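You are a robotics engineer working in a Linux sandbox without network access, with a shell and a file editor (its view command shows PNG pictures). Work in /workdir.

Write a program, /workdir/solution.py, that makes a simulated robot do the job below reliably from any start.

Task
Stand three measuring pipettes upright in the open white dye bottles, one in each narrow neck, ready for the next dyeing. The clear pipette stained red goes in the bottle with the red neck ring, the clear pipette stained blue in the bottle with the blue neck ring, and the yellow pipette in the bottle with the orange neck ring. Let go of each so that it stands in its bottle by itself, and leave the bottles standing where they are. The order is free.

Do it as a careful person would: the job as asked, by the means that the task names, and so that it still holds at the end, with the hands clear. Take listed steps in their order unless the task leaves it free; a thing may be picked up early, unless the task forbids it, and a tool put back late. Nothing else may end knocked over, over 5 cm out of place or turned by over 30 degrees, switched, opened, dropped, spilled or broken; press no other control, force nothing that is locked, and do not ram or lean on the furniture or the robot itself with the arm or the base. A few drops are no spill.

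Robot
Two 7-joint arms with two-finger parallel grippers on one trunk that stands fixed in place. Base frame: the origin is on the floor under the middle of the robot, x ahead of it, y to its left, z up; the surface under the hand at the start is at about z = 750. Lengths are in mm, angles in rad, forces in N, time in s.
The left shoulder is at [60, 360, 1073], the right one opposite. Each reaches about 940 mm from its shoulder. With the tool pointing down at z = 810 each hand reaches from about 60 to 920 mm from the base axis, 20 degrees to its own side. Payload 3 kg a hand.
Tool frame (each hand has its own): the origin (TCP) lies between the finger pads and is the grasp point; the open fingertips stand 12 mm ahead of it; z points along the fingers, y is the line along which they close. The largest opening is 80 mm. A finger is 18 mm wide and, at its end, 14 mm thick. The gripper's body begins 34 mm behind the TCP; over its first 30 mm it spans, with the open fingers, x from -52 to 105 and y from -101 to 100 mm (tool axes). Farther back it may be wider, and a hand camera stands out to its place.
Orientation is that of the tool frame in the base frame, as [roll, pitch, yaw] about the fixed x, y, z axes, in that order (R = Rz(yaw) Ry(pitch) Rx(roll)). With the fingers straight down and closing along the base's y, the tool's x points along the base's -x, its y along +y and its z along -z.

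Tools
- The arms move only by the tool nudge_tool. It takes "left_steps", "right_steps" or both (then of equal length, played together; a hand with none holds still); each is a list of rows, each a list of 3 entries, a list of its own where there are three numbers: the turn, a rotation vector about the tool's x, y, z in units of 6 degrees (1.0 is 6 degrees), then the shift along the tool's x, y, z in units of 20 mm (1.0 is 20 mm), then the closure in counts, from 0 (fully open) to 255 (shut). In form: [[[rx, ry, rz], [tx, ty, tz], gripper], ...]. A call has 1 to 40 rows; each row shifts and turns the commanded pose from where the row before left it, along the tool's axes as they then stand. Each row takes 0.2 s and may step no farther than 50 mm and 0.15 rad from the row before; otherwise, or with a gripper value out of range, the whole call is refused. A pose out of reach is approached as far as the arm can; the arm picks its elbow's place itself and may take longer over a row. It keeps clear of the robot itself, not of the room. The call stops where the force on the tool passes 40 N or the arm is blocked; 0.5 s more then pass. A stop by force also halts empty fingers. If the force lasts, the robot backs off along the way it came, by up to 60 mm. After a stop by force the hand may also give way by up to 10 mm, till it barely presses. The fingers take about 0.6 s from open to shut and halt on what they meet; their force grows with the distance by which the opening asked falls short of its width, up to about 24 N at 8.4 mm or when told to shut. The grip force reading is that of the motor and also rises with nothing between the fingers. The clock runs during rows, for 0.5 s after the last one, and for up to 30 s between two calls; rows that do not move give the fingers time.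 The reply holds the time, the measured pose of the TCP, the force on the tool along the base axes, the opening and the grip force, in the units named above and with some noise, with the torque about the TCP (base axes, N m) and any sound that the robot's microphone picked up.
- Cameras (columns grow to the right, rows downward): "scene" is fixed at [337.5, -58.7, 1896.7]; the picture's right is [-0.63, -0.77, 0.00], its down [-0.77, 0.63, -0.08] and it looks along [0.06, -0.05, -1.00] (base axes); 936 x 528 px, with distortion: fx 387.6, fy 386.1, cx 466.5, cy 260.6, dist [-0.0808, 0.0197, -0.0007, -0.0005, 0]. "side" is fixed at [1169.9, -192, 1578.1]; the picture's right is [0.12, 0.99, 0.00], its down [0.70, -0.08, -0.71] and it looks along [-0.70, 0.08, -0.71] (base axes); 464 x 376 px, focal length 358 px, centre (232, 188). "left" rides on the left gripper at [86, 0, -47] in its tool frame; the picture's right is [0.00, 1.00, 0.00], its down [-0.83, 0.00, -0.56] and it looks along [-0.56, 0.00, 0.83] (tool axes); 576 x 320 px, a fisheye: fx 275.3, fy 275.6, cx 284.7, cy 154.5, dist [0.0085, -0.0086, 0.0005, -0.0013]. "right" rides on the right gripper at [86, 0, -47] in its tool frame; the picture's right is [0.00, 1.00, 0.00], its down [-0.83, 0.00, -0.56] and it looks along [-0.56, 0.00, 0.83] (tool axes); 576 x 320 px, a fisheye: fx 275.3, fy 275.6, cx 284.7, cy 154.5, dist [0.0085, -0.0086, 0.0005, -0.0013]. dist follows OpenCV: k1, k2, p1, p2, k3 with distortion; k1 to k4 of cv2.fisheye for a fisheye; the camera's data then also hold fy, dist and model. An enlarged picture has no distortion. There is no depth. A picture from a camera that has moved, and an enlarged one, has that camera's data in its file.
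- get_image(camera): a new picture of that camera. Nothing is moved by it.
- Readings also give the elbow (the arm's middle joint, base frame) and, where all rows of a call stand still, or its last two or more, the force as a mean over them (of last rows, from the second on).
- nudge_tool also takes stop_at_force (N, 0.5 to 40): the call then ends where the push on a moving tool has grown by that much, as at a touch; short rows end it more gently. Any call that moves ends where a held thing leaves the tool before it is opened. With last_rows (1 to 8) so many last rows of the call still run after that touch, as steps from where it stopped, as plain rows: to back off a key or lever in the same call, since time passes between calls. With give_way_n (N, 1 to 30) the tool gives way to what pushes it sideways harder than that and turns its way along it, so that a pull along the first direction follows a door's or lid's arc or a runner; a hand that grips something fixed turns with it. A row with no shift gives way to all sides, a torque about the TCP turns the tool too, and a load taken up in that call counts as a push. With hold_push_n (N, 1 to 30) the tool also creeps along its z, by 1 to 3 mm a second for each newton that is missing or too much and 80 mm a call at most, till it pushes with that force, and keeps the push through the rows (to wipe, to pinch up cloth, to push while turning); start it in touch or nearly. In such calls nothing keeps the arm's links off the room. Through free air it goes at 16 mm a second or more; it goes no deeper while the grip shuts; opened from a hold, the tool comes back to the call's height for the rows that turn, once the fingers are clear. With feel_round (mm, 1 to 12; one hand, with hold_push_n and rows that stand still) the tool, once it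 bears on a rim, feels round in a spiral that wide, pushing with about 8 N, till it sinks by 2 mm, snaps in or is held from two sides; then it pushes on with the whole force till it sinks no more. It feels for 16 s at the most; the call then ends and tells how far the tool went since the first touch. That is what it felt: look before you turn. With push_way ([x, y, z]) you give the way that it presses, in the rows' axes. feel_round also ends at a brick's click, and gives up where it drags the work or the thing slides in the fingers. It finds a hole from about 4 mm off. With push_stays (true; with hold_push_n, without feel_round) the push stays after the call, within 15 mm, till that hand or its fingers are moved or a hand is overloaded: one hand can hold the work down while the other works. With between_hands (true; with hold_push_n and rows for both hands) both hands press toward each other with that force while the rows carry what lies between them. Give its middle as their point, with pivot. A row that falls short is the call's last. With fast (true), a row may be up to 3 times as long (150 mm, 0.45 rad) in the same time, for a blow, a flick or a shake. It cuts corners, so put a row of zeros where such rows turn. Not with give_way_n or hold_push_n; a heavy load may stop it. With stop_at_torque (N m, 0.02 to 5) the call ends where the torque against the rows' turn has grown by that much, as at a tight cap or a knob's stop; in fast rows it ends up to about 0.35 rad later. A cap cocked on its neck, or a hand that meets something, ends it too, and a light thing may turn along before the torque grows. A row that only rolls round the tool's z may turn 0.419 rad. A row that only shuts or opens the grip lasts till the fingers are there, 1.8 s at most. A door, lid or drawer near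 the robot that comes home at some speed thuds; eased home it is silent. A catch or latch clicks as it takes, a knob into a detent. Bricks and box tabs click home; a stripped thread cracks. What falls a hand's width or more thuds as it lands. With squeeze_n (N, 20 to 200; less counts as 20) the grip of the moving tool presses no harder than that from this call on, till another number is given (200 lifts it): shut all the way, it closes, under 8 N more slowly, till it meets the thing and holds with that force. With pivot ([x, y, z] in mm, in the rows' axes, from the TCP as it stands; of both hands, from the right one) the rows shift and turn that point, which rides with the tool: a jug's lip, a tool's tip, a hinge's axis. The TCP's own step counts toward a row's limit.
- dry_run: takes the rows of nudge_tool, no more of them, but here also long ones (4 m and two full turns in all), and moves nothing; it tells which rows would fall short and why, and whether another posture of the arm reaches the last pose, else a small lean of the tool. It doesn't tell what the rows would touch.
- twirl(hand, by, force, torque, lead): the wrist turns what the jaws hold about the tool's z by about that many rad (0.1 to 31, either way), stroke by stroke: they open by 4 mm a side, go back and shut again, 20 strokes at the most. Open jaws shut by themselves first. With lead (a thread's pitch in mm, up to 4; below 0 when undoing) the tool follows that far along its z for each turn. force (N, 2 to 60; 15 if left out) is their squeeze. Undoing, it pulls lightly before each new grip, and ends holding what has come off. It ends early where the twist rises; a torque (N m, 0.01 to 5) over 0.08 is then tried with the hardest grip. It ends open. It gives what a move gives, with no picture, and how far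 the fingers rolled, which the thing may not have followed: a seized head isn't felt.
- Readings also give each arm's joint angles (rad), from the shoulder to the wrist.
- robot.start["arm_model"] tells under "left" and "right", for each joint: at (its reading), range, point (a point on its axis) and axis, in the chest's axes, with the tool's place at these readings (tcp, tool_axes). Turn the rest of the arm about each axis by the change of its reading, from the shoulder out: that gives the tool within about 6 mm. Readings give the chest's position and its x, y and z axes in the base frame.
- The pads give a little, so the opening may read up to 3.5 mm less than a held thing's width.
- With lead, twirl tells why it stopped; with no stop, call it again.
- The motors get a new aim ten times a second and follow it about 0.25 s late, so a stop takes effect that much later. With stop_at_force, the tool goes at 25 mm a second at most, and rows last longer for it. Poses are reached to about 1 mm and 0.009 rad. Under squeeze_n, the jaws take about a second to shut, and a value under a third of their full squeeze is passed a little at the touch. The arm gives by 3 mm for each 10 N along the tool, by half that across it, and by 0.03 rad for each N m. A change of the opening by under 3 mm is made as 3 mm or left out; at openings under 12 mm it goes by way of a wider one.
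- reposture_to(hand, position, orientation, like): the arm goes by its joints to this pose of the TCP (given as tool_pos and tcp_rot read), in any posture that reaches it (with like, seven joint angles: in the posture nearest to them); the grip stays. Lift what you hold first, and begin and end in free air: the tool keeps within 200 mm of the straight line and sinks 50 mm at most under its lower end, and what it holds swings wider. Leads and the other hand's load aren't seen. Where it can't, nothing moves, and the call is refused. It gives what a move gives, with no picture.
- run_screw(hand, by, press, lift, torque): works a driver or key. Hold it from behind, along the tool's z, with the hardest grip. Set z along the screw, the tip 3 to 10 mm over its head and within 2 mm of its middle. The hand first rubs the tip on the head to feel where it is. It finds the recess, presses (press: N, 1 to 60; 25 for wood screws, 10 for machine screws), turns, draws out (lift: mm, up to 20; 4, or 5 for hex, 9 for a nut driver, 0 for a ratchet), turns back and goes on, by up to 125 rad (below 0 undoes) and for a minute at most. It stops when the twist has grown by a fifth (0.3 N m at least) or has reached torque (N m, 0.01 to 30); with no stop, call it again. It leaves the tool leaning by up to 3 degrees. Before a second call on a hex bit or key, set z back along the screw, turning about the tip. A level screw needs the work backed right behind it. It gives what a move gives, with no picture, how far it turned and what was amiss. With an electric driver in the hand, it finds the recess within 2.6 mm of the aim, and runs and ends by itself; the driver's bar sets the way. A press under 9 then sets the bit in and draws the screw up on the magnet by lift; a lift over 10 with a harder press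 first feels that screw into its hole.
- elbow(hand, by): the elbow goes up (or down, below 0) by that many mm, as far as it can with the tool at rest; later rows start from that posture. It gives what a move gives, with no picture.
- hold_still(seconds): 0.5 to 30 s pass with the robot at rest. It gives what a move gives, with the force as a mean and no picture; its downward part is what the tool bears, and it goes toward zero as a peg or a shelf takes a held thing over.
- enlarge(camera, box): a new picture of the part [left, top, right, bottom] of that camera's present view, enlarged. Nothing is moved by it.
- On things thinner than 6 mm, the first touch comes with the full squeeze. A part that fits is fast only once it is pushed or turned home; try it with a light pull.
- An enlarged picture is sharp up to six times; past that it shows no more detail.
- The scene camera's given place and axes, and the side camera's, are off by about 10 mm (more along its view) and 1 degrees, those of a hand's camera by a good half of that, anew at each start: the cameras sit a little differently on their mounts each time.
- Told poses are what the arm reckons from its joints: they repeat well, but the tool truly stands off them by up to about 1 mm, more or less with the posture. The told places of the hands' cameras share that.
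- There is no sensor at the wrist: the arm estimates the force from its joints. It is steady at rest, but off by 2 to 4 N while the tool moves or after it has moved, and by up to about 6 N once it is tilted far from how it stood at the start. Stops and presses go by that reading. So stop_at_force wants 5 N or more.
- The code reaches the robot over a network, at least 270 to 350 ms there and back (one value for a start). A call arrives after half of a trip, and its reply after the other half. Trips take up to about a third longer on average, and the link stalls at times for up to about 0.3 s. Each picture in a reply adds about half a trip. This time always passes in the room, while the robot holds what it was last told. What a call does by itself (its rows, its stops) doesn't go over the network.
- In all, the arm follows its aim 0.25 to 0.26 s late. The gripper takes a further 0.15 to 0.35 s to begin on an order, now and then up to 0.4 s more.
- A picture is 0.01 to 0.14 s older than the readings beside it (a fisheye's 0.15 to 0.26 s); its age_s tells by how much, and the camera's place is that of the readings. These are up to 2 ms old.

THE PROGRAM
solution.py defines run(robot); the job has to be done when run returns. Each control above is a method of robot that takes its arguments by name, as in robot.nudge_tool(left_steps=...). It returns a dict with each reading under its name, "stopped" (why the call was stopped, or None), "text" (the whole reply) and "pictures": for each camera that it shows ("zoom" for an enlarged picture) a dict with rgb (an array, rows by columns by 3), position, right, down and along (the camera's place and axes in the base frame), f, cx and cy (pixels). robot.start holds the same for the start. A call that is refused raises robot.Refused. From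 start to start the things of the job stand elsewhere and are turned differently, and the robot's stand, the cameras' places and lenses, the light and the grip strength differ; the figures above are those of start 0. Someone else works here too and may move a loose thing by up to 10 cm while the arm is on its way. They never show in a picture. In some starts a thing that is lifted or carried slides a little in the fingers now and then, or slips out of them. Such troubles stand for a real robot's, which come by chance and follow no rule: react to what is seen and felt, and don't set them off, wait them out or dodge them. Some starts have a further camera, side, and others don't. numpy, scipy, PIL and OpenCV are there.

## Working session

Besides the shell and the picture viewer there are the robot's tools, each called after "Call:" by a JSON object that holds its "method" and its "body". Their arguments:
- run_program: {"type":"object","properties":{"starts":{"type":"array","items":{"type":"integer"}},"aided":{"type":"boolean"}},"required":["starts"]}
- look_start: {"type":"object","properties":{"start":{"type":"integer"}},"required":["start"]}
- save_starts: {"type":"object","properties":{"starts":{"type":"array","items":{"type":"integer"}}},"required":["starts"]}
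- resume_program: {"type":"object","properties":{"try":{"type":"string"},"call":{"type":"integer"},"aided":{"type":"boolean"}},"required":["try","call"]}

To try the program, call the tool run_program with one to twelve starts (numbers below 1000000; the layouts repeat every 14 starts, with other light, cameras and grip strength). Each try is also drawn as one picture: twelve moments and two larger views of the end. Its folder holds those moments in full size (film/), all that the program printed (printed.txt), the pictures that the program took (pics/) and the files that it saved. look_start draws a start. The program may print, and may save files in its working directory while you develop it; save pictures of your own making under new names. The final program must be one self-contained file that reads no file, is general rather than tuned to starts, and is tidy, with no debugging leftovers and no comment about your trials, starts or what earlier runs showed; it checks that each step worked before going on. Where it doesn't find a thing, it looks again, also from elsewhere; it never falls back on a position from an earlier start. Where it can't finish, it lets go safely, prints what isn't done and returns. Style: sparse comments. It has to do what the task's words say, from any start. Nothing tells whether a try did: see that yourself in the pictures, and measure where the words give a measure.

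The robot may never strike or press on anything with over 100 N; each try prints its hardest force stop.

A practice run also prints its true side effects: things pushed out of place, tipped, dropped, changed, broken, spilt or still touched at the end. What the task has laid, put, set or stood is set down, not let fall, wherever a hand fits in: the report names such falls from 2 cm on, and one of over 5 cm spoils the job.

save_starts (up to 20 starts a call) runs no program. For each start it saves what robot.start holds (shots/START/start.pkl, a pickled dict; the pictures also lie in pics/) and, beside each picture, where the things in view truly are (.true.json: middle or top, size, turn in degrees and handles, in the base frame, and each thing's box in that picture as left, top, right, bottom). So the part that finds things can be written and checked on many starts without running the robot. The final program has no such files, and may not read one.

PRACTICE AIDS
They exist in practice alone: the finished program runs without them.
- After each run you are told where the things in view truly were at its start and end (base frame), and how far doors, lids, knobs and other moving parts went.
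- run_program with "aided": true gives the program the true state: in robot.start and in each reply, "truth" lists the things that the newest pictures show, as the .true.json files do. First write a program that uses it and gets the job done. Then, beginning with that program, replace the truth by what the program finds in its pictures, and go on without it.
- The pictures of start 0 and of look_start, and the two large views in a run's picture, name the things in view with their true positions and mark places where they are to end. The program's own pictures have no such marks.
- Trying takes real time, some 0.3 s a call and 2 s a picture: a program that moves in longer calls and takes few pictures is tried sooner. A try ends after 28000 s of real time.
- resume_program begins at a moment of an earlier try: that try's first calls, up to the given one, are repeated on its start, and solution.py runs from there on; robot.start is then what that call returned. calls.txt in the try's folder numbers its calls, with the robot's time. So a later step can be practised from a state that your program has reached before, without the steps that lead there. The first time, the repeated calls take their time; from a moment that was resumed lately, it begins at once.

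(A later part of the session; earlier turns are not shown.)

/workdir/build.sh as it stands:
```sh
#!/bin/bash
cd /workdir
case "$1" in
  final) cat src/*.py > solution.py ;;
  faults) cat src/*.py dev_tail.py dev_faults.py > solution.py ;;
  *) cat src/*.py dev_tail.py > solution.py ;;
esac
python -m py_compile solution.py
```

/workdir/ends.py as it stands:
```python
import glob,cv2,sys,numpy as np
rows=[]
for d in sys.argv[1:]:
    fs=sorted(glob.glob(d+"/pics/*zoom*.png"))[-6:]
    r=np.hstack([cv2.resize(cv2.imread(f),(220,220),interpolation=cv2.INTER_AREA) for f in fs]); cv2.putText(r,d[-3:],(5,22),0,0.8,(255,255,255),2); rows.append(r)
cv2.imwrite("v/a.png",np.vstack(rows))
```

Call:
{"method": "run_program", "body": {"starts": [458,461,463,472,475,477,455,459]}}

```text
start 458: the program ran to its end; ended at 506 s after 180 calls; force stops 0; side effects: none; picture: runs/037_start458/film.png
truly, at the start (base frame, mm): red-stained pipette middle [807.0, 1.0, 801.0], turned 154.0 degrees; dye bottle middle [490.0, 100.0, 808.0], turned 90.0 degrees; blue-stained pipette middle [922.0, -186.0, 800.0], turned 93.0 degrees; dye bottle middle [440.0, -50.0, 808.0], turned 90.0 degrees; yellow pipette middle [654.0, 183.0, 755.0], turned 1.0 degrees; dye bottle middle [470.0, 220.0, 808.0], turned 90.0 degrees; plastic bowl middle [610.0, -310.0, 780.0], turned 90.0 degrees; orange-dotted dough ball middle [655.0, -180.0, 774.0], turned 90.0 degrees; orange-flecked dough ball middle [675.0, -268.0, 774.0], turned 90.0 degrees; scrap of dried leaf middle [458.0, -218.0, 752.0], turned 90.0 degrees; dark dried chickpea middle [451.0, -321.0, 754.0], turned 90.0 degrees; blue-patched dough ball middle [722.0, -251.0, 775.0], turned 90.0 degrees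; dented dough ball middle [680.0, -379.0, 776.0], turned 90.0 degrees; split dough ball middle [721.0, -119.0, 774.0], turned 90.0 degrees; lid middle [420.0, 500.0, 861.0], turned 84.0 degrees; flat-sided dough ball middle [696.0, -435.0, 773.0], turned 90.0 degrees
truly, at the end (base frame, mm): red-stained pipette middle [491.0, 101.0, 828.0], turned -13.0 degrees; dye bottle middle [490.0, 100.0, 808.0], turned 90.0 degrees; blue-stained pipette middle [439.0, -50.0, 833.0], turned -31.0 degrees; dye bottle middle [440.0, -50.0, 808.0], turned 90.0 degrees; dye bottle middle [470.0, 220.0, 808.0], turned 90.0 degrees; spray bottle trigger middle [472.0, 632.0, 975.0], turned to -0.0 degrees (shut 0.0, open 20.0); lid middle [420.0, 500.0, 861.0], turned 84.0 degrees; spray bottle middle [440.0, 650.0, 885.0], turned 150.0 degrees; unopened bag of flour middle [415.0, -690.0, 834.0], turned 82.0 degrees; dye bottle middle [420.0, 500.0, 808.0], turned 84.0 degrees
truly, parts that move: spray bottle trigger turns from 0 (shut) to 20 (open) degrees: -0 at the start, -0 to -0 on the way, -0 at the end; yellow pipette bulb slides from 0 (shut) to 6 (open) mm: -0 at the start, -0 to 6.1 on the way, -0 at the end; red-stained pipette bulb slides from 0 (shut) to 6 (open) mm: -0 at the start, -0 to 6 on the way, -0 at the end; green pipette bulb slides from 0 (shut) to 6 (open) mm: -0 at the start, -0 to -0 on the way, -0 at the end; blue-stained pipette bulb slides from 0 (shut) to 6 (open) mm: -0 at the start, -0 to 2.2 on the way, -0 at the end; kitchen scale tare button slides from 0 (shut) to 2 (open) mm: -0 at the start, -0 to -0 on the way, -0 at the end

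start 461: the program ran to its end; ended at 526 s after 190 calls; force stops 0; side effects: none; picture: runs/037_start461/film.png
truly, at the start (base frame, mm): red-stained pipette middle [807.0, 2.0, 801.0], turned 154.0 degrees; dye bottle middle [490.0, 100.0, 808.0], turned 90.0 degrees; blue-stained pipette middle [922.0, -185.0, 800.0], turned 93.0 degrees; dye bottle middle [440.0, -50.0, 808.0], turned 90.0 degrees; yellow pipette middle [736.0, 221.0, 755.0], turned 0.0 degrees; dye bottle middle [470.0, 220.0, 808.0], turned 90.0 degrees; orange-dotted dough ball middle [655.0, -180.0, 774.0], turned 90.0 degrees; orange-flecked dough ball middle [675.0, -268.0, 774.0], turned 90.0 degrees; blue-patched dough ball middle [722.0, -251.0, 775.0], turned 90.0 degrees; split dough ball middle [721.0, -119.0, 774.0], turned 90.0 degrees; plastic bowl middle [610.0, -310.0, 780.0], turned 90.0 degrees; plastic bowl middle [585.0, 300.0, 777.0], turned 90.0 degrees; dented dough ball middle [680.0, -379.0, 776.0], turned 90.0 degrees; lid middle [420.0, 500.0, 861.0], turned 84.0 degrees; blue-striped dough ball middle [826.0, -290.0, 775.0], turned 90.0 degrees; orange and pink dough ball middle [821.0, -80.0, 775.0], turned 90.0 degrees
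truly, at the end (base frame, mm): red-stained pipette middle [492.0, 101.0, 828.0], turned -51.0 degrees; dye bottle middle [490.0, 100.0, 808.0], turned 90.0 degrees; blue-stained pipette middle [441.0, -49.0, 833.0], turned -87.0 degrees; dye bottle middle [440.0, -50.0, 808.0], turned 90.0 degrees; dye bottle middle [470.0, 220.0, 808.0], turned 90.0 degrees; spray bottle trigger middle [471.0, 632.0, 975.0], turned to -0.0 degrees (shut 0.0, open 20.0); lid middle [420.0, 500.0, 861.0], turned 84.0 degrees; spray bottle middle [440.0, 650.0, 885.0], turned 150.0 degrees; unopened bag of flour middle [415.0, -690.0, 834.0], turned 82.0 degrees; dye bottle middle [420.0, 500.0, 808.0], turned 84.0 degrees
truly, parts that move: spray bottle trigger turns from 0 (shut) to 20 (open) degrees: -0 at the start, -0 to -0 on the way, -0 at the end; red-stained pipette bulb slides from 0 (shut) to 6 (open) mm: -0 at the start, -0 to 6 on the way, -0 at the end; yellow pipette bulb slides from 0 (shut) to 6 (open) mm: -0 at the start, -0 to 6 on the way, -0 at the end; green pipette bulb slides from 0 (shut) to 6 (open) mm: -0 at the start, -0 to -0 on the way, -0 at the end; blue-stained pipette bulb slides from 0 (shut) to 6 (open) mm: -0 at the start, -0 to 2 on the way, -0 at the end; kitchen scale tare button slides from 0 (shut) to 2 (open) mm: -0 at the start, -0 to -0 on the way, -0 at the end

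start 463: the program ran to its end; ended at 512 s after 186 calls; force stops 0; side effects: none; picture: runs/037_start463/film.png
truly, at the start (base frame, mm): red-stained pipette middle [807.0, 2.0, 801.0], turned 154.0 degrees; dye bottle middle [490.0, 100.0, 808.0], turned 90.0 degrees; blue-stained pipette middle [922.0, -185.0, 800.0], turned 93.0 degrees; dye bottle middle [440.0, -50.0, 808.0], turned 90.0 degrees; yellow pipette middle [649.0, 183.0, 755.0], turned 4.0 degrees; dye bottle middle [470.0, 220.0, 808.0], turned 90.0 degrees; spray bottle trigger middle [471.0, 632.0, 975.0], turned to -0.0 degrees (shut 0.0, open 20.0); lid middle [420.0, 500.0, 861.0], turned 84.0 degrees; plastic bowl middle [585.0, 300.0, 777.0], turned 90.0 degrees; orange-dotted dough ball middle [655.0, -180.0, 774.0], turned 90.0 degrees; orange-flecked dough ball middle [675.0, -268.0, 774.0], turned 90.0 degrees; plastic bowl middle [610.0, -310.0, 780.0], turned 90.0 degrees; plastic bowl middle [575.0, 455.0, 777.0], turned 90.0 degrees; blue-patched dough ball middle [722.0, -251.0, 775.0], turned 90.0 degrees; lid middle [460.0, 390.0, 758.0], turned 90.0 degrees; dye bottle middle [420.0, 500.0, 808.0], turned 84.0 degrees
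truly, at the end (base frame, mm): red-stained pipette middle [493.0, 102.0, 828.0], turned -91.0 degrees; dye bottle middle [490.0, 100.0, 808.0], turned 90.0 degrees; blue-stained pipette middle [441.0, -47.0, 831.0], turned -62.0 degrees; dye bottle middle [440.0, -50.0, 808.0], turned 90.0 degrees; yellow pipette middle [469.0, 226.0, 827.0], turned -76.0 degrees; dye bottle middle [470.0, 220.0, 808.0], turned 90.0 degrees; spray bottle trigger middle [471.0, 632.0, 975.0], turned to -0.0 degrees (shut 0.0, open 20.0); lid middle [420.0, 500.0, 861.0], turned 84.0 degrees; spray bottle middle [440.0, 650.0, 885.0], turned 150.0 degrees; unopened bag of flour middle [415.0, -690.0, 834.0], turned 82.0 degrees; dye bottle middle [420.0, 500.0, 808.0], turned 84.0 degrees
truly, parts that move: spray bottle trigger turns from 0 (shut) to 20 (open) degrees: -0 at the start, -0 to -0 on the way, -0 at the end; red-stained pipette bulb slides from 0 (shut) to 6 (open) mm: -0 at the start, -0 to 6 on the way, -0 at the end; blue-stained pipette bulb slides from 0 (shut) to 6 (open) mm: -0 at the start, -0 to 2.7 on the way, -0 at the end; yellow pipette bulb slides from 0 (shut) to 6 (open) mm: -0 at the start, -0 to 6 on the way, -0 at the end; green pipette bulb slides from 0 (shut) to 6 (open) mm: -0 at the start, -0 to -0 on the way, -0 at the end; kitchen scale tare button slides from 0 (shut) to 2 (open) mm: -0 at the start, -0 to -0 on the way, -0 at the end

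start 472: the program ran to its end; ended at 517 s after 185 calls; force stops 0; side effects: none; picture: runs/037_start472/film.png
truly, at the start (base frame, mm): red-stained pipette middle [807.0, 2.0, 801.0], turned 154.0 degrees; dye bottle middle [490.0, 100.0, 808.0], turned 90.0 degrees; blue-stained pipette middle [922.0, -185.0, 800.0], turned 93.0 degrees; dye bottle middle [440.0, -50.0, 808.0], turned 90.0 degrees; yellow pipette middle [654.0, 183.0, 755.0], turned 1.0 degrees; dye bottle middle [470.0, 220.0, 808.0], turned 90.0 degrees; plastic bowl middle [585.0, 300.0, 777.0], turned 90.0 degrees; green pipette middle [687.0, 318.0, 755.0], turned 101.0 degrees; plastic bowl middle [575.0, 455.0, 777.0], turned 90.0 degrees; lid middle [460.0, 390.0, 758.0], turned 90.0 degrees; lid middle [420.0, 500.0, 861.0], turned 84.0 degrees; orange-flecked dough ball middle [675.0, -268.0, 774.0], turned 90.0 degrees; plastic bowl middle [610.0, -310.0, 780.0], turned 90.0 degrees; lid middle [400.0, 360.0, 758.0], turned 90.0 degrees; dye brush middle [832.0, 345.0, 756.0], turned -95.0 degrees; orange-dotted dough ball middle [655.0, -180.0, 774.0], turned 90.0 degrees
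truly, at the end (base frame, mm): red-stained pipette middle [489.0, 102.0, 828.0], turned 35.0 degrees; dye bottle middle [490.0, 100.0, 808.0], turned 90.0 degrees; blue-stained pipette middle [440.0, -47.0, 832.0], turned -41.0 degrees; dye bottle middle [440.0, -50.0, 808.0], turned 90.0 degrees; yellow pipette middle [470.0, 226.0, 827.0], turned -85.0 degrees; dye bottle middle [470.0, 220.0, 808.0], turned 90.0 degrees; spray bottle trigger middle [471.0, 632.0, 975.0], turned to -0.0 degrees (shut 0.0, open 20.0); lid middle [420.0, 500.0, 861.0], turned 84.0 degrees; spray bottle middle [440.0, 650.0, 885.0], turned 150.0 degrees; unopened bag of flour middle [415.0, -690.0, 834.0], turned 82.0 degrees; dye bottle middle [420.0, 500.0, 808.0], turned 84.0 degrees
truly, parts that move: spray bottle trigger turns from 0 (shut) to 20 (open) degrees: -0 at the start, -0 to -0 on the way, -0 at the end; red-stained pipette bulb slides from 0 (shut) to 6 (open) mm: -0 at the start, -0 to 6 on the way, -0 at the end; blue-stained pipette bulb slides from 0 (shut) to 6 (open) mm: -0 at the start, -0 to 2.8 on the way, -0 at the end; yellow pipette bulb slides from 0 (shut) to 6 (open) mm: -0 at the start, -0 to 6 on the way, -0 at the end; green pipette bulb slides from 0 (shut) to 6 (open) mm: -0 at the start, -0 to -0 on the way, -0 at the end; kitchen scale tare button slides from 0 (shut) to 2 (open) mm: -0 at the start, -0 to -0 on the way, -0 at the end

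start 475: the program ran to its end; ended at 519 s after 184 calls; force stops 0; side effects: none; picture: runs/037_start475/film.png
truly, at the start (base frame, mm): red-stained pipette middle [807.0, 2.0, 801.0], turned 154.0 degrees; dye bottle middle [490.0, 100.0, 808.0], turned 90.0 degrees; blue-stained pipette middle [922.0, -185.0, 800.0], turned 93.0 degrees; dye bottle middle [440.0, -50.0, 808.0], turned 90.0 degrees; yellow pipette middle [736.0, 221.0, 755.0], turned 0.0 degrees; dye bottle middle [470.0, 220.0, 808.0], turned 90.0 degrees; plastic bowl middle [585.0, 300.0, 777.0], turned 90.0 degrees; lid middle [420.0, 500.0, 861.0], turned 84.0 degrees; orange-dotted dough ball middle [655.0, -180.0, 774.0], turned 90.0 degrees; spray bottle trigger middle [471.0, 632.0, 975.0], turned to -0.0 degrees (shut 0.0, open 20.0); split dough ball middle [721.0, -119.0, 774.0], turned 90.0 degrees; scrap of dried leaf middle [458.0, -218.0, 752.0], turned 90.0 degrees; plastic bowl middle [610.0, -310.0, 780.0], turned 90.0 degrees; orange-flecked dough ball middle [675.0, -268.0, 774.0], turned 90.0 degrees; lid middle [460.0, 390.0, 758.0], turned 90.0 degrees; plastic bowl middle [575.0, 455.0, 777.0], turned 90.0 degrees
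truly, at the end (base frame, mm): red-stained pipette middle [492.0, 101.0, 828.0], turned -52.0 degrees; dye bottle middle [490.0, 100.0, 808.0], turned 90.0 degrees; blue-stained pipette middle [439.0, -51.0, 832.0], turned -26.0 degrees; dye bottle middle [440.0, -50.0, 808.0], turned 90.0 degrees; dye bottle middle [470.0, 220.0, 808.0], turned 90.0 degrees; spray bottle trigger middle [471.0, 632.0, 975.0], turned to -0.0 degrees (shut 0.0, open 20.0); lid middle [420.0, 500.0, 861.0], turned 84.0 degrees; spray bottle middle [440.0, 650.0, 885.0], turned 150.0 degrees; unopened bag of flour middle [415.0, -690.0, 834.0], turned 82.0 degrees; dye bottle middle [420.0, 500.0, 808.0], turned 84.0 degrees
truly, parts that move: spray bottle trigger turns from 0 (shut) to 20 (open) degrees: -0 at the start, -0 to -0 on the way, -0 at the end; red-stained pipette bulb slides from 0 (shut) to 6 (open) mm: -0 at the start, -0 to 6 on the way, -0 at the end; yellow pipette bulb slides from 0 (shut) to 6 (open) mm: -0 at the start, -0 to 6 on the way, -0 at the end; green pipette bulb slides from 0 (shut) to 6 (open) mm: -0 at the start, -0 to -0 on the way, -0 at the end; blue-stained pipette bulb slides from 0 (shut) to 6 (open) mm: -0 at the start, -0 to 2.1 on the way, -0 at the end; kitchen scale tare button slides from 0 (shut) to 2 (open) mm: -0 at the start, -0 to -0 on the way, -0 at the end

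start 477: the program ran to its end; ended at 528 s after 188 calls; force stops 0; side effects: none; picture: runs/037_start477/film.png
truly, at the start (base frame, mm): red-stained pipette middle [807.0, 1.0, 801.0], turned 154.0 degrees; dye bottle middle [490.0, 100.0, 808.0], turned 90.0 degrees; blue-stained pipette middle [922.0, -186.0, 800.0], turned 93.0 degrees; dye bottle middle [440.0, -50.0, 808.0], turned 90.0 degrees; yellow pipette middle [649.0, 183.0, 755.0], turned 4.0 degrees; dye bottle middle [470.0, 220.0, 808.0], turned 90.0 degrees; plastic bowl middle [585.0, 300.0, 777.0], turned 90.0 degrees; lid middle [420.0, 500.0, 861.0], turned 84.0 degrees; green pipette middle [687.0, 318.0, 755.0], turned 101.0 degrees; orange-dotted dough ball middle [655.0, -180.0, 774.0], turned 90.0 degrees; lid middle [460.0, 390.0, 758.0], turned 90.0 degrees; plastic bowl middle [575.0, 455.0, 777.0], turned 90.0 degrees; spray bottle trigger middle [472.0, 632.0, 975.0], turned to -0.0 degrees (shut 0.0, open 20.0); scrap of dried leaf middle [458.0, -218.0, 752.0], turned 90.0 degrees; lid middle [400.0, 360.0, 758.0], turned 90.0 degrees; plastic bowl middle [610.0, -310.0, 780.0], turned 90.0 degrees
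truly, at the end (base frame, mm): red-stained pipette middle [488.0, 100.0, 828.0], turned -90.0 degrees; dye bottle middle [490.0, 100.0, 808.0], turned 90.0 degrees; blue-stained pipette middle [442.0, -48.0, 832.0], turned -75.0 degrees; dye bottle middle [440.0, -50.0, 808.0], turned 90.0 degrees; yellow pipette middle [468.0, 225.0, 827.0], turned -73.0 degrees; dye bottle middle [470.0, 220.0, 808.0], turned 90.0 degrees; spray bottle trigger middle [472.0, 632.0, 975.0], turned to -0.0 degrees (shut 0.0, open 20.0); lid middle [420.0, 500.0, 861.0], turned 84.0 degrees; spray bottle middle [440.0, 650.0, 885.0], turned 150.0 degrees; unopened bag of flour middle [415.0, -690.0, 834.0], turned 82.0 degrees; dye bottle middle [420.0, 500.0, 808.0], turned 84.0 degrees
truly, parts that move: spray bottle trigger turns from 0 (shut) to 20 (open) degrees: -0 at the start, -0 to -0 on the way, -0 at the end; red-stained pipette bulb slides from 0 (shut) to 6 (open) mm: -0 at the start, -0 to 6 on the way, -0 at the end; blue-stained pipette bulb slides from 0 (shut) to 6 (open) mm: -0 at the start, -0 to 2.1 on the way, -0 at the end; yellow pipette bulb slides from 0 (shut) to 6 (open) mm: -0 at the start, -0 to 6 on the way, -0 at the end; green pipette bulb slides from 0 (shut) to 6 (open) mm: -0 at the start, -0 to -0 on the way, -0 at the end

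start 455: the program ran to its end; ended at 517 s after 181 calls; force stops 0; side effects: none; picture: runs/037_start455/film.png
truly, at the start (base frame, mm): red-stained pipette middle [757.0, 1.0, 801.0], turned 154.0 degrees; dye bottle middle [440.0, 100.0, 808.0], turned 90.0 degrees; blue-stained pipette middle [872.0, -186.0, 800.0], turned 93.0 degrees; dye bottle middle [390.0, -50.0, 808.0], turned 90.0 degrees; yellow pipette middle [711.0, 247.0, 755.0], turned 95.0 degrees; dye bottle middle [420.0, 220.0, 808.0], turned 90.0 degrees; plastic bowl middle [535.0, 300.0, 777.0], turned 90.0 degrees; lid middle [370.0, 500.0, 861.0], turned 84.0 degrees; lid middle [410.0, 390.0, 758.0], turned 90.0 degrees; lid middle [350.0, 360.0, 758.0], turned 90.0 degrees; plastic bowl middle [525.0, 455.0, 777.0], turned 90.0 degrees; green pipette middle [637.0, 318.0, 755.0], turned 101.0 degrees; lid middle [350.0, 420.0, 758.0], turned 90.0 degrees; spray bottle trigger middle [422.0, 632.0, 975.0], turned to -0.0 degrees (shut 0.0, open 20.0); orange-dotted dough ball middle [605.0, -180.0, 774.0], turned 90.0 degrees; dye bottle middle [370.0, 500.0, 808.0], turned 84.0 degrees
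truly, at the end (base frame, mm): red-stained pipette middle [443.0, 101.0, 828.0], turned -22.0 degrees; dye bottle middle [440.0, 100.0, 808.0], turned 90.0 degrees; blue-stained pipette middle [392.0, -46.0, 830.0], turned -120.0 degrees; dye bottle middle [390.0, -50.0, 808.0], turned 90.0 degrees; yellow pipette middle [420.0, 221.0, 828.0], turned -79.0 degrees; dye bottle middle [420.0, 220.0, 808.0], turned 90.0 degrees; spray bottle trigger middle [422.0, 632.0, 975.0], turned to -0.0 degrees (shut 0.0, open 20.0); lid middle [370.0, 500.0, 861.0], turned 84.0 degrees; spray bottle middle [390.0, 650.0, 885.0], turned 150.0 degrees; unopened bag of flour middle [365.0, -690.0, 834.0], turned 82.0 degrees; dye bottle middle [370.0, 500.0, 808.0], turned 84.0 degrees
truly, parts that move: spray bottle trigger turns from 0 (shut) to 20 (open) degrees: -0 at the start, -0 to -0 on the way, -0 at the end; green pipette bulb slides from 0 (shut) to 6 (open) mm: -0 at the start, -0 to -0 on the way, -0 at the end; red-stained pipette bulb slides from 0 (shut) to 6 (open) mm: -0 at the start, -0 to 6 on the way, -0 at the end; blue-stained pipette bulb slides from 0 (shut) to 6 (open) mm: -0 at the start, -0 to 6 on the way, -0 at the end; yellow pipette bulb slides from 0 (shut) to 6 (open) mm: -0 at the start, -0 to 6.1 on the way, -0 at the end

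start 459: the program ran to its end; ended at 525 s after 183 calls; force stops 0; side effects: none; picture: runs/037_start459/film.png
truly, at the start (base frame, mm): red-stained pipette middle [707.0, 2.0, 801.0], turned 154.0 degrees; dye bottle middle [390.0, 100.0, 808.0], turned 90.0 degrees; blue-stained pipette middle [822.0, -185.0, 800.0], turned 93.0 degrees; dye bottle middle [340.0, -50.0, 808.0], turned 90.0 degrees; yellow pipette middle [503.0, 195.0, 755.0], turned 14.0 degrees; dye bottle middle [370.0, 220.0, 808.0], turned 90.0 degrees; plastic bowl middle [485.0, 300.0, 777.0], turned 90.0 degrees; green pipette middle [587.0, 318.0, 755.0], turned 101.0 degrees; orange-dotted dough ball middle [555.0, -180.0, 774.0], turned 90.0 degrees; blue-patched dough ball middle [622.0, -251.0, 775.0], turned 90.0 degrees; dye brush middle [732.0, 345.0, 756.0], turned -95.0 degrees; orange-flecked dough ball middle [575.0, -268.0, 774.0], turned 90.0 degrees; split dough ball middle [621.0, -119.0, 774.0], turned 90.0 degrees; plastic bowl middle [475.0, 455.0, 777.0], turned 90.0 degrees; plastic bowl middle [510.0, -310.0, 780.0], turned 90.0 degrees; wet dough lump middle [696.0, 81.0, 763.0]
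truly, at the end (base frame, mm): red-stained pipette middle [389.0, 101.0, 828.0], turned -121.0 degrees; dye bottle middle [390.0, 100.0, 808.0], turned 90.0 degrees; blue-stained pipette middle [338.0, -48.0, 831.0], turned 7.0 degrees; dye bottle middle [340.0, -50.0, 808.0], turned 90.0 degrees; yellow pipette middle [373.0, 225.0, 827.0], turned -120.0 degrees; dye bottle middle [370.0, 220.0, 808.0], turned 90.0 degrees; spray bottle trigger middle [371.0, 632.0, 975.0], turned to -0.0 degrees (shut 0.0, open 20.0); lid middle [320.0, 500.0, 861.0], turned 84.0 degrees; spray bottle middle [340.0, 650.0, 885.0], turned 150.0 degrees
truly, parts that move: spray bottle trigger turns from 0 (shut) to 20 (open) degrees: -0 at the start, -0 to -0 on the way, -0 at the end; yellow pipette bulb slides from 0 (shut) to 6 (open) mm: -0 at the start, -0 to 6 on the way, -0 at the end; green pipette bulb slides from 0 (shut) to 6 (open) mm: -0 at the start, -0 to -0 on the way, -0 at the end; red-stained pipette bulb slides from 0 (shut) to 6 (open) mm: -0 at the start, -0 to 6 on the way, -0 at the end; blue-stained pipette bulb slides from 0 (shut) to 6 (open) mm: -0 at the start, -0 to 6 on the way, -0 at the end
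```

```bash
cd /workdir && python ends.py runs/037_start458 runs/037_start461 runs/037_start475; for r in runs/037_*; do echo $r; grep -E "plan_grip|stopped|REFUSED|SETBACK" $r/notes.txt | cut -c1-100; grep fit_load $r/notes.txt | grep -oE "shift [0-9.]+" | tr '\n' ' '; echo; done
```

```text
runs/037_start455
[ 37  119s] plan_grip 1s left u=56 a=75 flip=-1 roll=0 open=34 cost 1.91 [705.4 302.5 764.1] 0.96 m=
[ 43  139s]   stopped nudge_tool stopped in row 15 (left hand): the force on the tool changed by as 
[ 80  240s] plan_grip 3s right u=-8 a=68 flip=-1 roll=-0 open=18 cost 0.93 [765.3  -4.1 802.6] 0.91 
[130  389s] plan_grip 9s right u=-18 a=76 flip=1 roll=-12 open=24 cost 0.30 [ 870.5 -203.2  805.2] 0
shift 3.2 shift 1.8 shift 1.8 
runs/037_start458
[ 36  120s] plan_grip 1s left u=56 a=75 flip=-1 roll=4 open=34 cost 1.53 [709.  186.1 766.3] 0.93 m=
[ 42  139s]   stopped nudge_tool stopped in row 15 (left hand): the force on the tool changed by as 
[ 79  238s] plan_grip 1s right u=-8 a=60 flip=-1 roll=11 open=24 cost 2.22 [815.9  -7.4 809.1] 0.93 
[128  379s] plan_grip 5s right u=-28 a=76 flip=1 roll=-36 open=18 cost 2.25 [ 919.4 -213.7  804.3] 0
shift 4.1 shift 3.0 shift 1.5 
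runs/037_start459
[ 36  112s] plan_grip 1s left u=56 a=60 flip=1 roll=0 open=38 cost 2.41 [556.9 209.4 765.6] 0.95 m=[
[ 42  130s]   stopped nudge_tool stopped in row 16 (left hand): the force on the tool changed by as 
[ 80  233s] plan_grip 14s right u=-8 a=76 flip=1 roll=0 open=18 cost 1.76 [715.6  -4.  804.6] 0.94 m
[130  395s] plan_grip 10s right u=-18 a=76 flip=-1 roll=0 open=34 cost 0.00 [ 821.6 -202.5  802.4] 0
shift 3.9 shift 1.8 shift 1.5 
runs/037_start461
[ 37  124s] plan_grip 1s left u=56 a=75 flip=-1 roll=4 open=34 cost 1.48 [790.7 223.2 766.3] 0.95 m=
[ 44  145s]   stopped nudge_tool stopped in row 16 (left hand): the force on the tool changed by as 
[ 86  254s] plan_grip 4s right u=-13 a=60 flip=1 roll=-11 open=24 cost 2.28 [819.6  -8.6 806.6] 0.93
[136  397s] plan_grip 6s right u=-28 a=76 flip=1 roll=-36 open=34 cost 2.90 [ 917.4 -212.4  807.3] 0
shift 8.9 shift 5.0 shift 3.5 shift 3.5 
runs/037_start463
[ 35  115s] plan_grip 1s left u=56 a=75 flip=-1 roll=0 open=34 cost 1.43 [704.4 187.9 764.2] 0.98 m=
[ 42  135s]   stopped nudge_tool stopped in row 15 (left hand): the force on the tool changed by as 
[ 84  247s] plan_grip 1s right u=-18 a=60 flip=1 roll=-11 open=18 cost 2.33 [824.  -10.7 804.1] 0.89
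[134  389s] plan_grip 6s right u=-18 a=68 flip=1 roll=-36 open=18 cost 3.15 [ 916.9 -203.4  806.4] 0
shift 11.0 shift 1.5 shift 2.6 shift 1.0 
runs/037_start472
[ 35  116s] plan_grip 1s left u=56 a=75 flip=-1 roll=-0 open=34 cost 1.32 [709.2 185.1 764.1] 0.99 m
[ 42  137s]   stopped nudge_tool stopped in row 15 (left hand): the force on the tool changed by as 
[ 79  235s] plan_grip 4s left u=12 a=56 flip=1 roll=11 open=18 cost 3.39 [801.5   4.8 817.8] 0.89 m=
[127  376s] plan_grip 5s right u=-18 a=68 flip=1 roll=-36 open=18 cost 4.02 [ 915.8 -203.3  808.5] 0
shift 3.2 shift 7.5 shift 4.8 shift 1.9 
runs/037_start475
[ 37  126s] plan_grip 1s left u=56 a=75 flip=-1 roll=0 open=34 cost 1.46 [791.4 221.1 763.7] 0.98 m=
[ 44  147s]   stopped nudge_tool stopped in row 15 (left hand): the force on the tool changed by as 
[ 81  247s] plan_grip 4s right u=-18 a=60 flip=1 roll=-11 open=18 cost 2.09 [823.4 -11.4 803.2] 0.98
[131  387s] plan_grip 9s right u=-28 a=76 flip=1 roll=-36 open=18 cost 2.41 [ 918.4 -212.9  805.1] 0
shift 3.1 shift 1.1 shift 2.0 
runs/037_start477
[ 35  114s] plan_grip 1s left u=56 a=75 flip=-1 roll=0 open=34 cost 1.34 [705.7 188.2 763.8] 1.01 m=
[ 42  134s]   stopped nudge_tool stopped in row 15 (left hand): the force on the tool changed by as 
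[ 79  230s] plan_grip 5s left u=12 a=56 flip=1 roll=11 open=34 cost 2.86 [802.9   5.5 816.1] 0.88 m=
[128  381s] plan_grip 5s right u=-28 a=90 flip=-1 roll=24 open=34 cost 0.83 [ 919.5 -212.6  803.4] 0
shift 3.4 shift 7.4 shift 5.8 shift 0.7 
```

View /workdir/v/a.png

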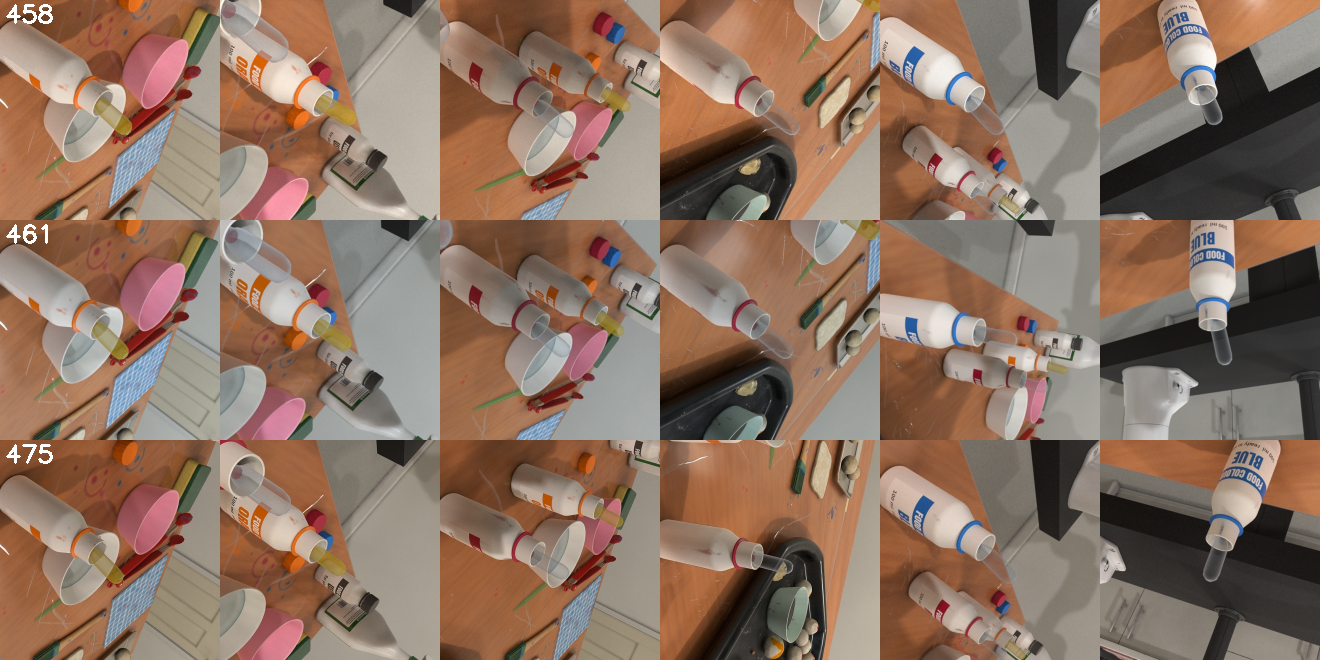

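```bash
cd /workdir && ./build.sh final && cp solution.py final_v4.py && wc -l solution.py && python -m pyflakes solution.py; grep -n "open(\|pickle\|truth\|imwrite\|np.save\|np.load" solution.py; awk 'length>120 {print FILENAME": "FNR}' solution.py
```

```text
1894 solution.py
python3.13: No module named pyflakes
```

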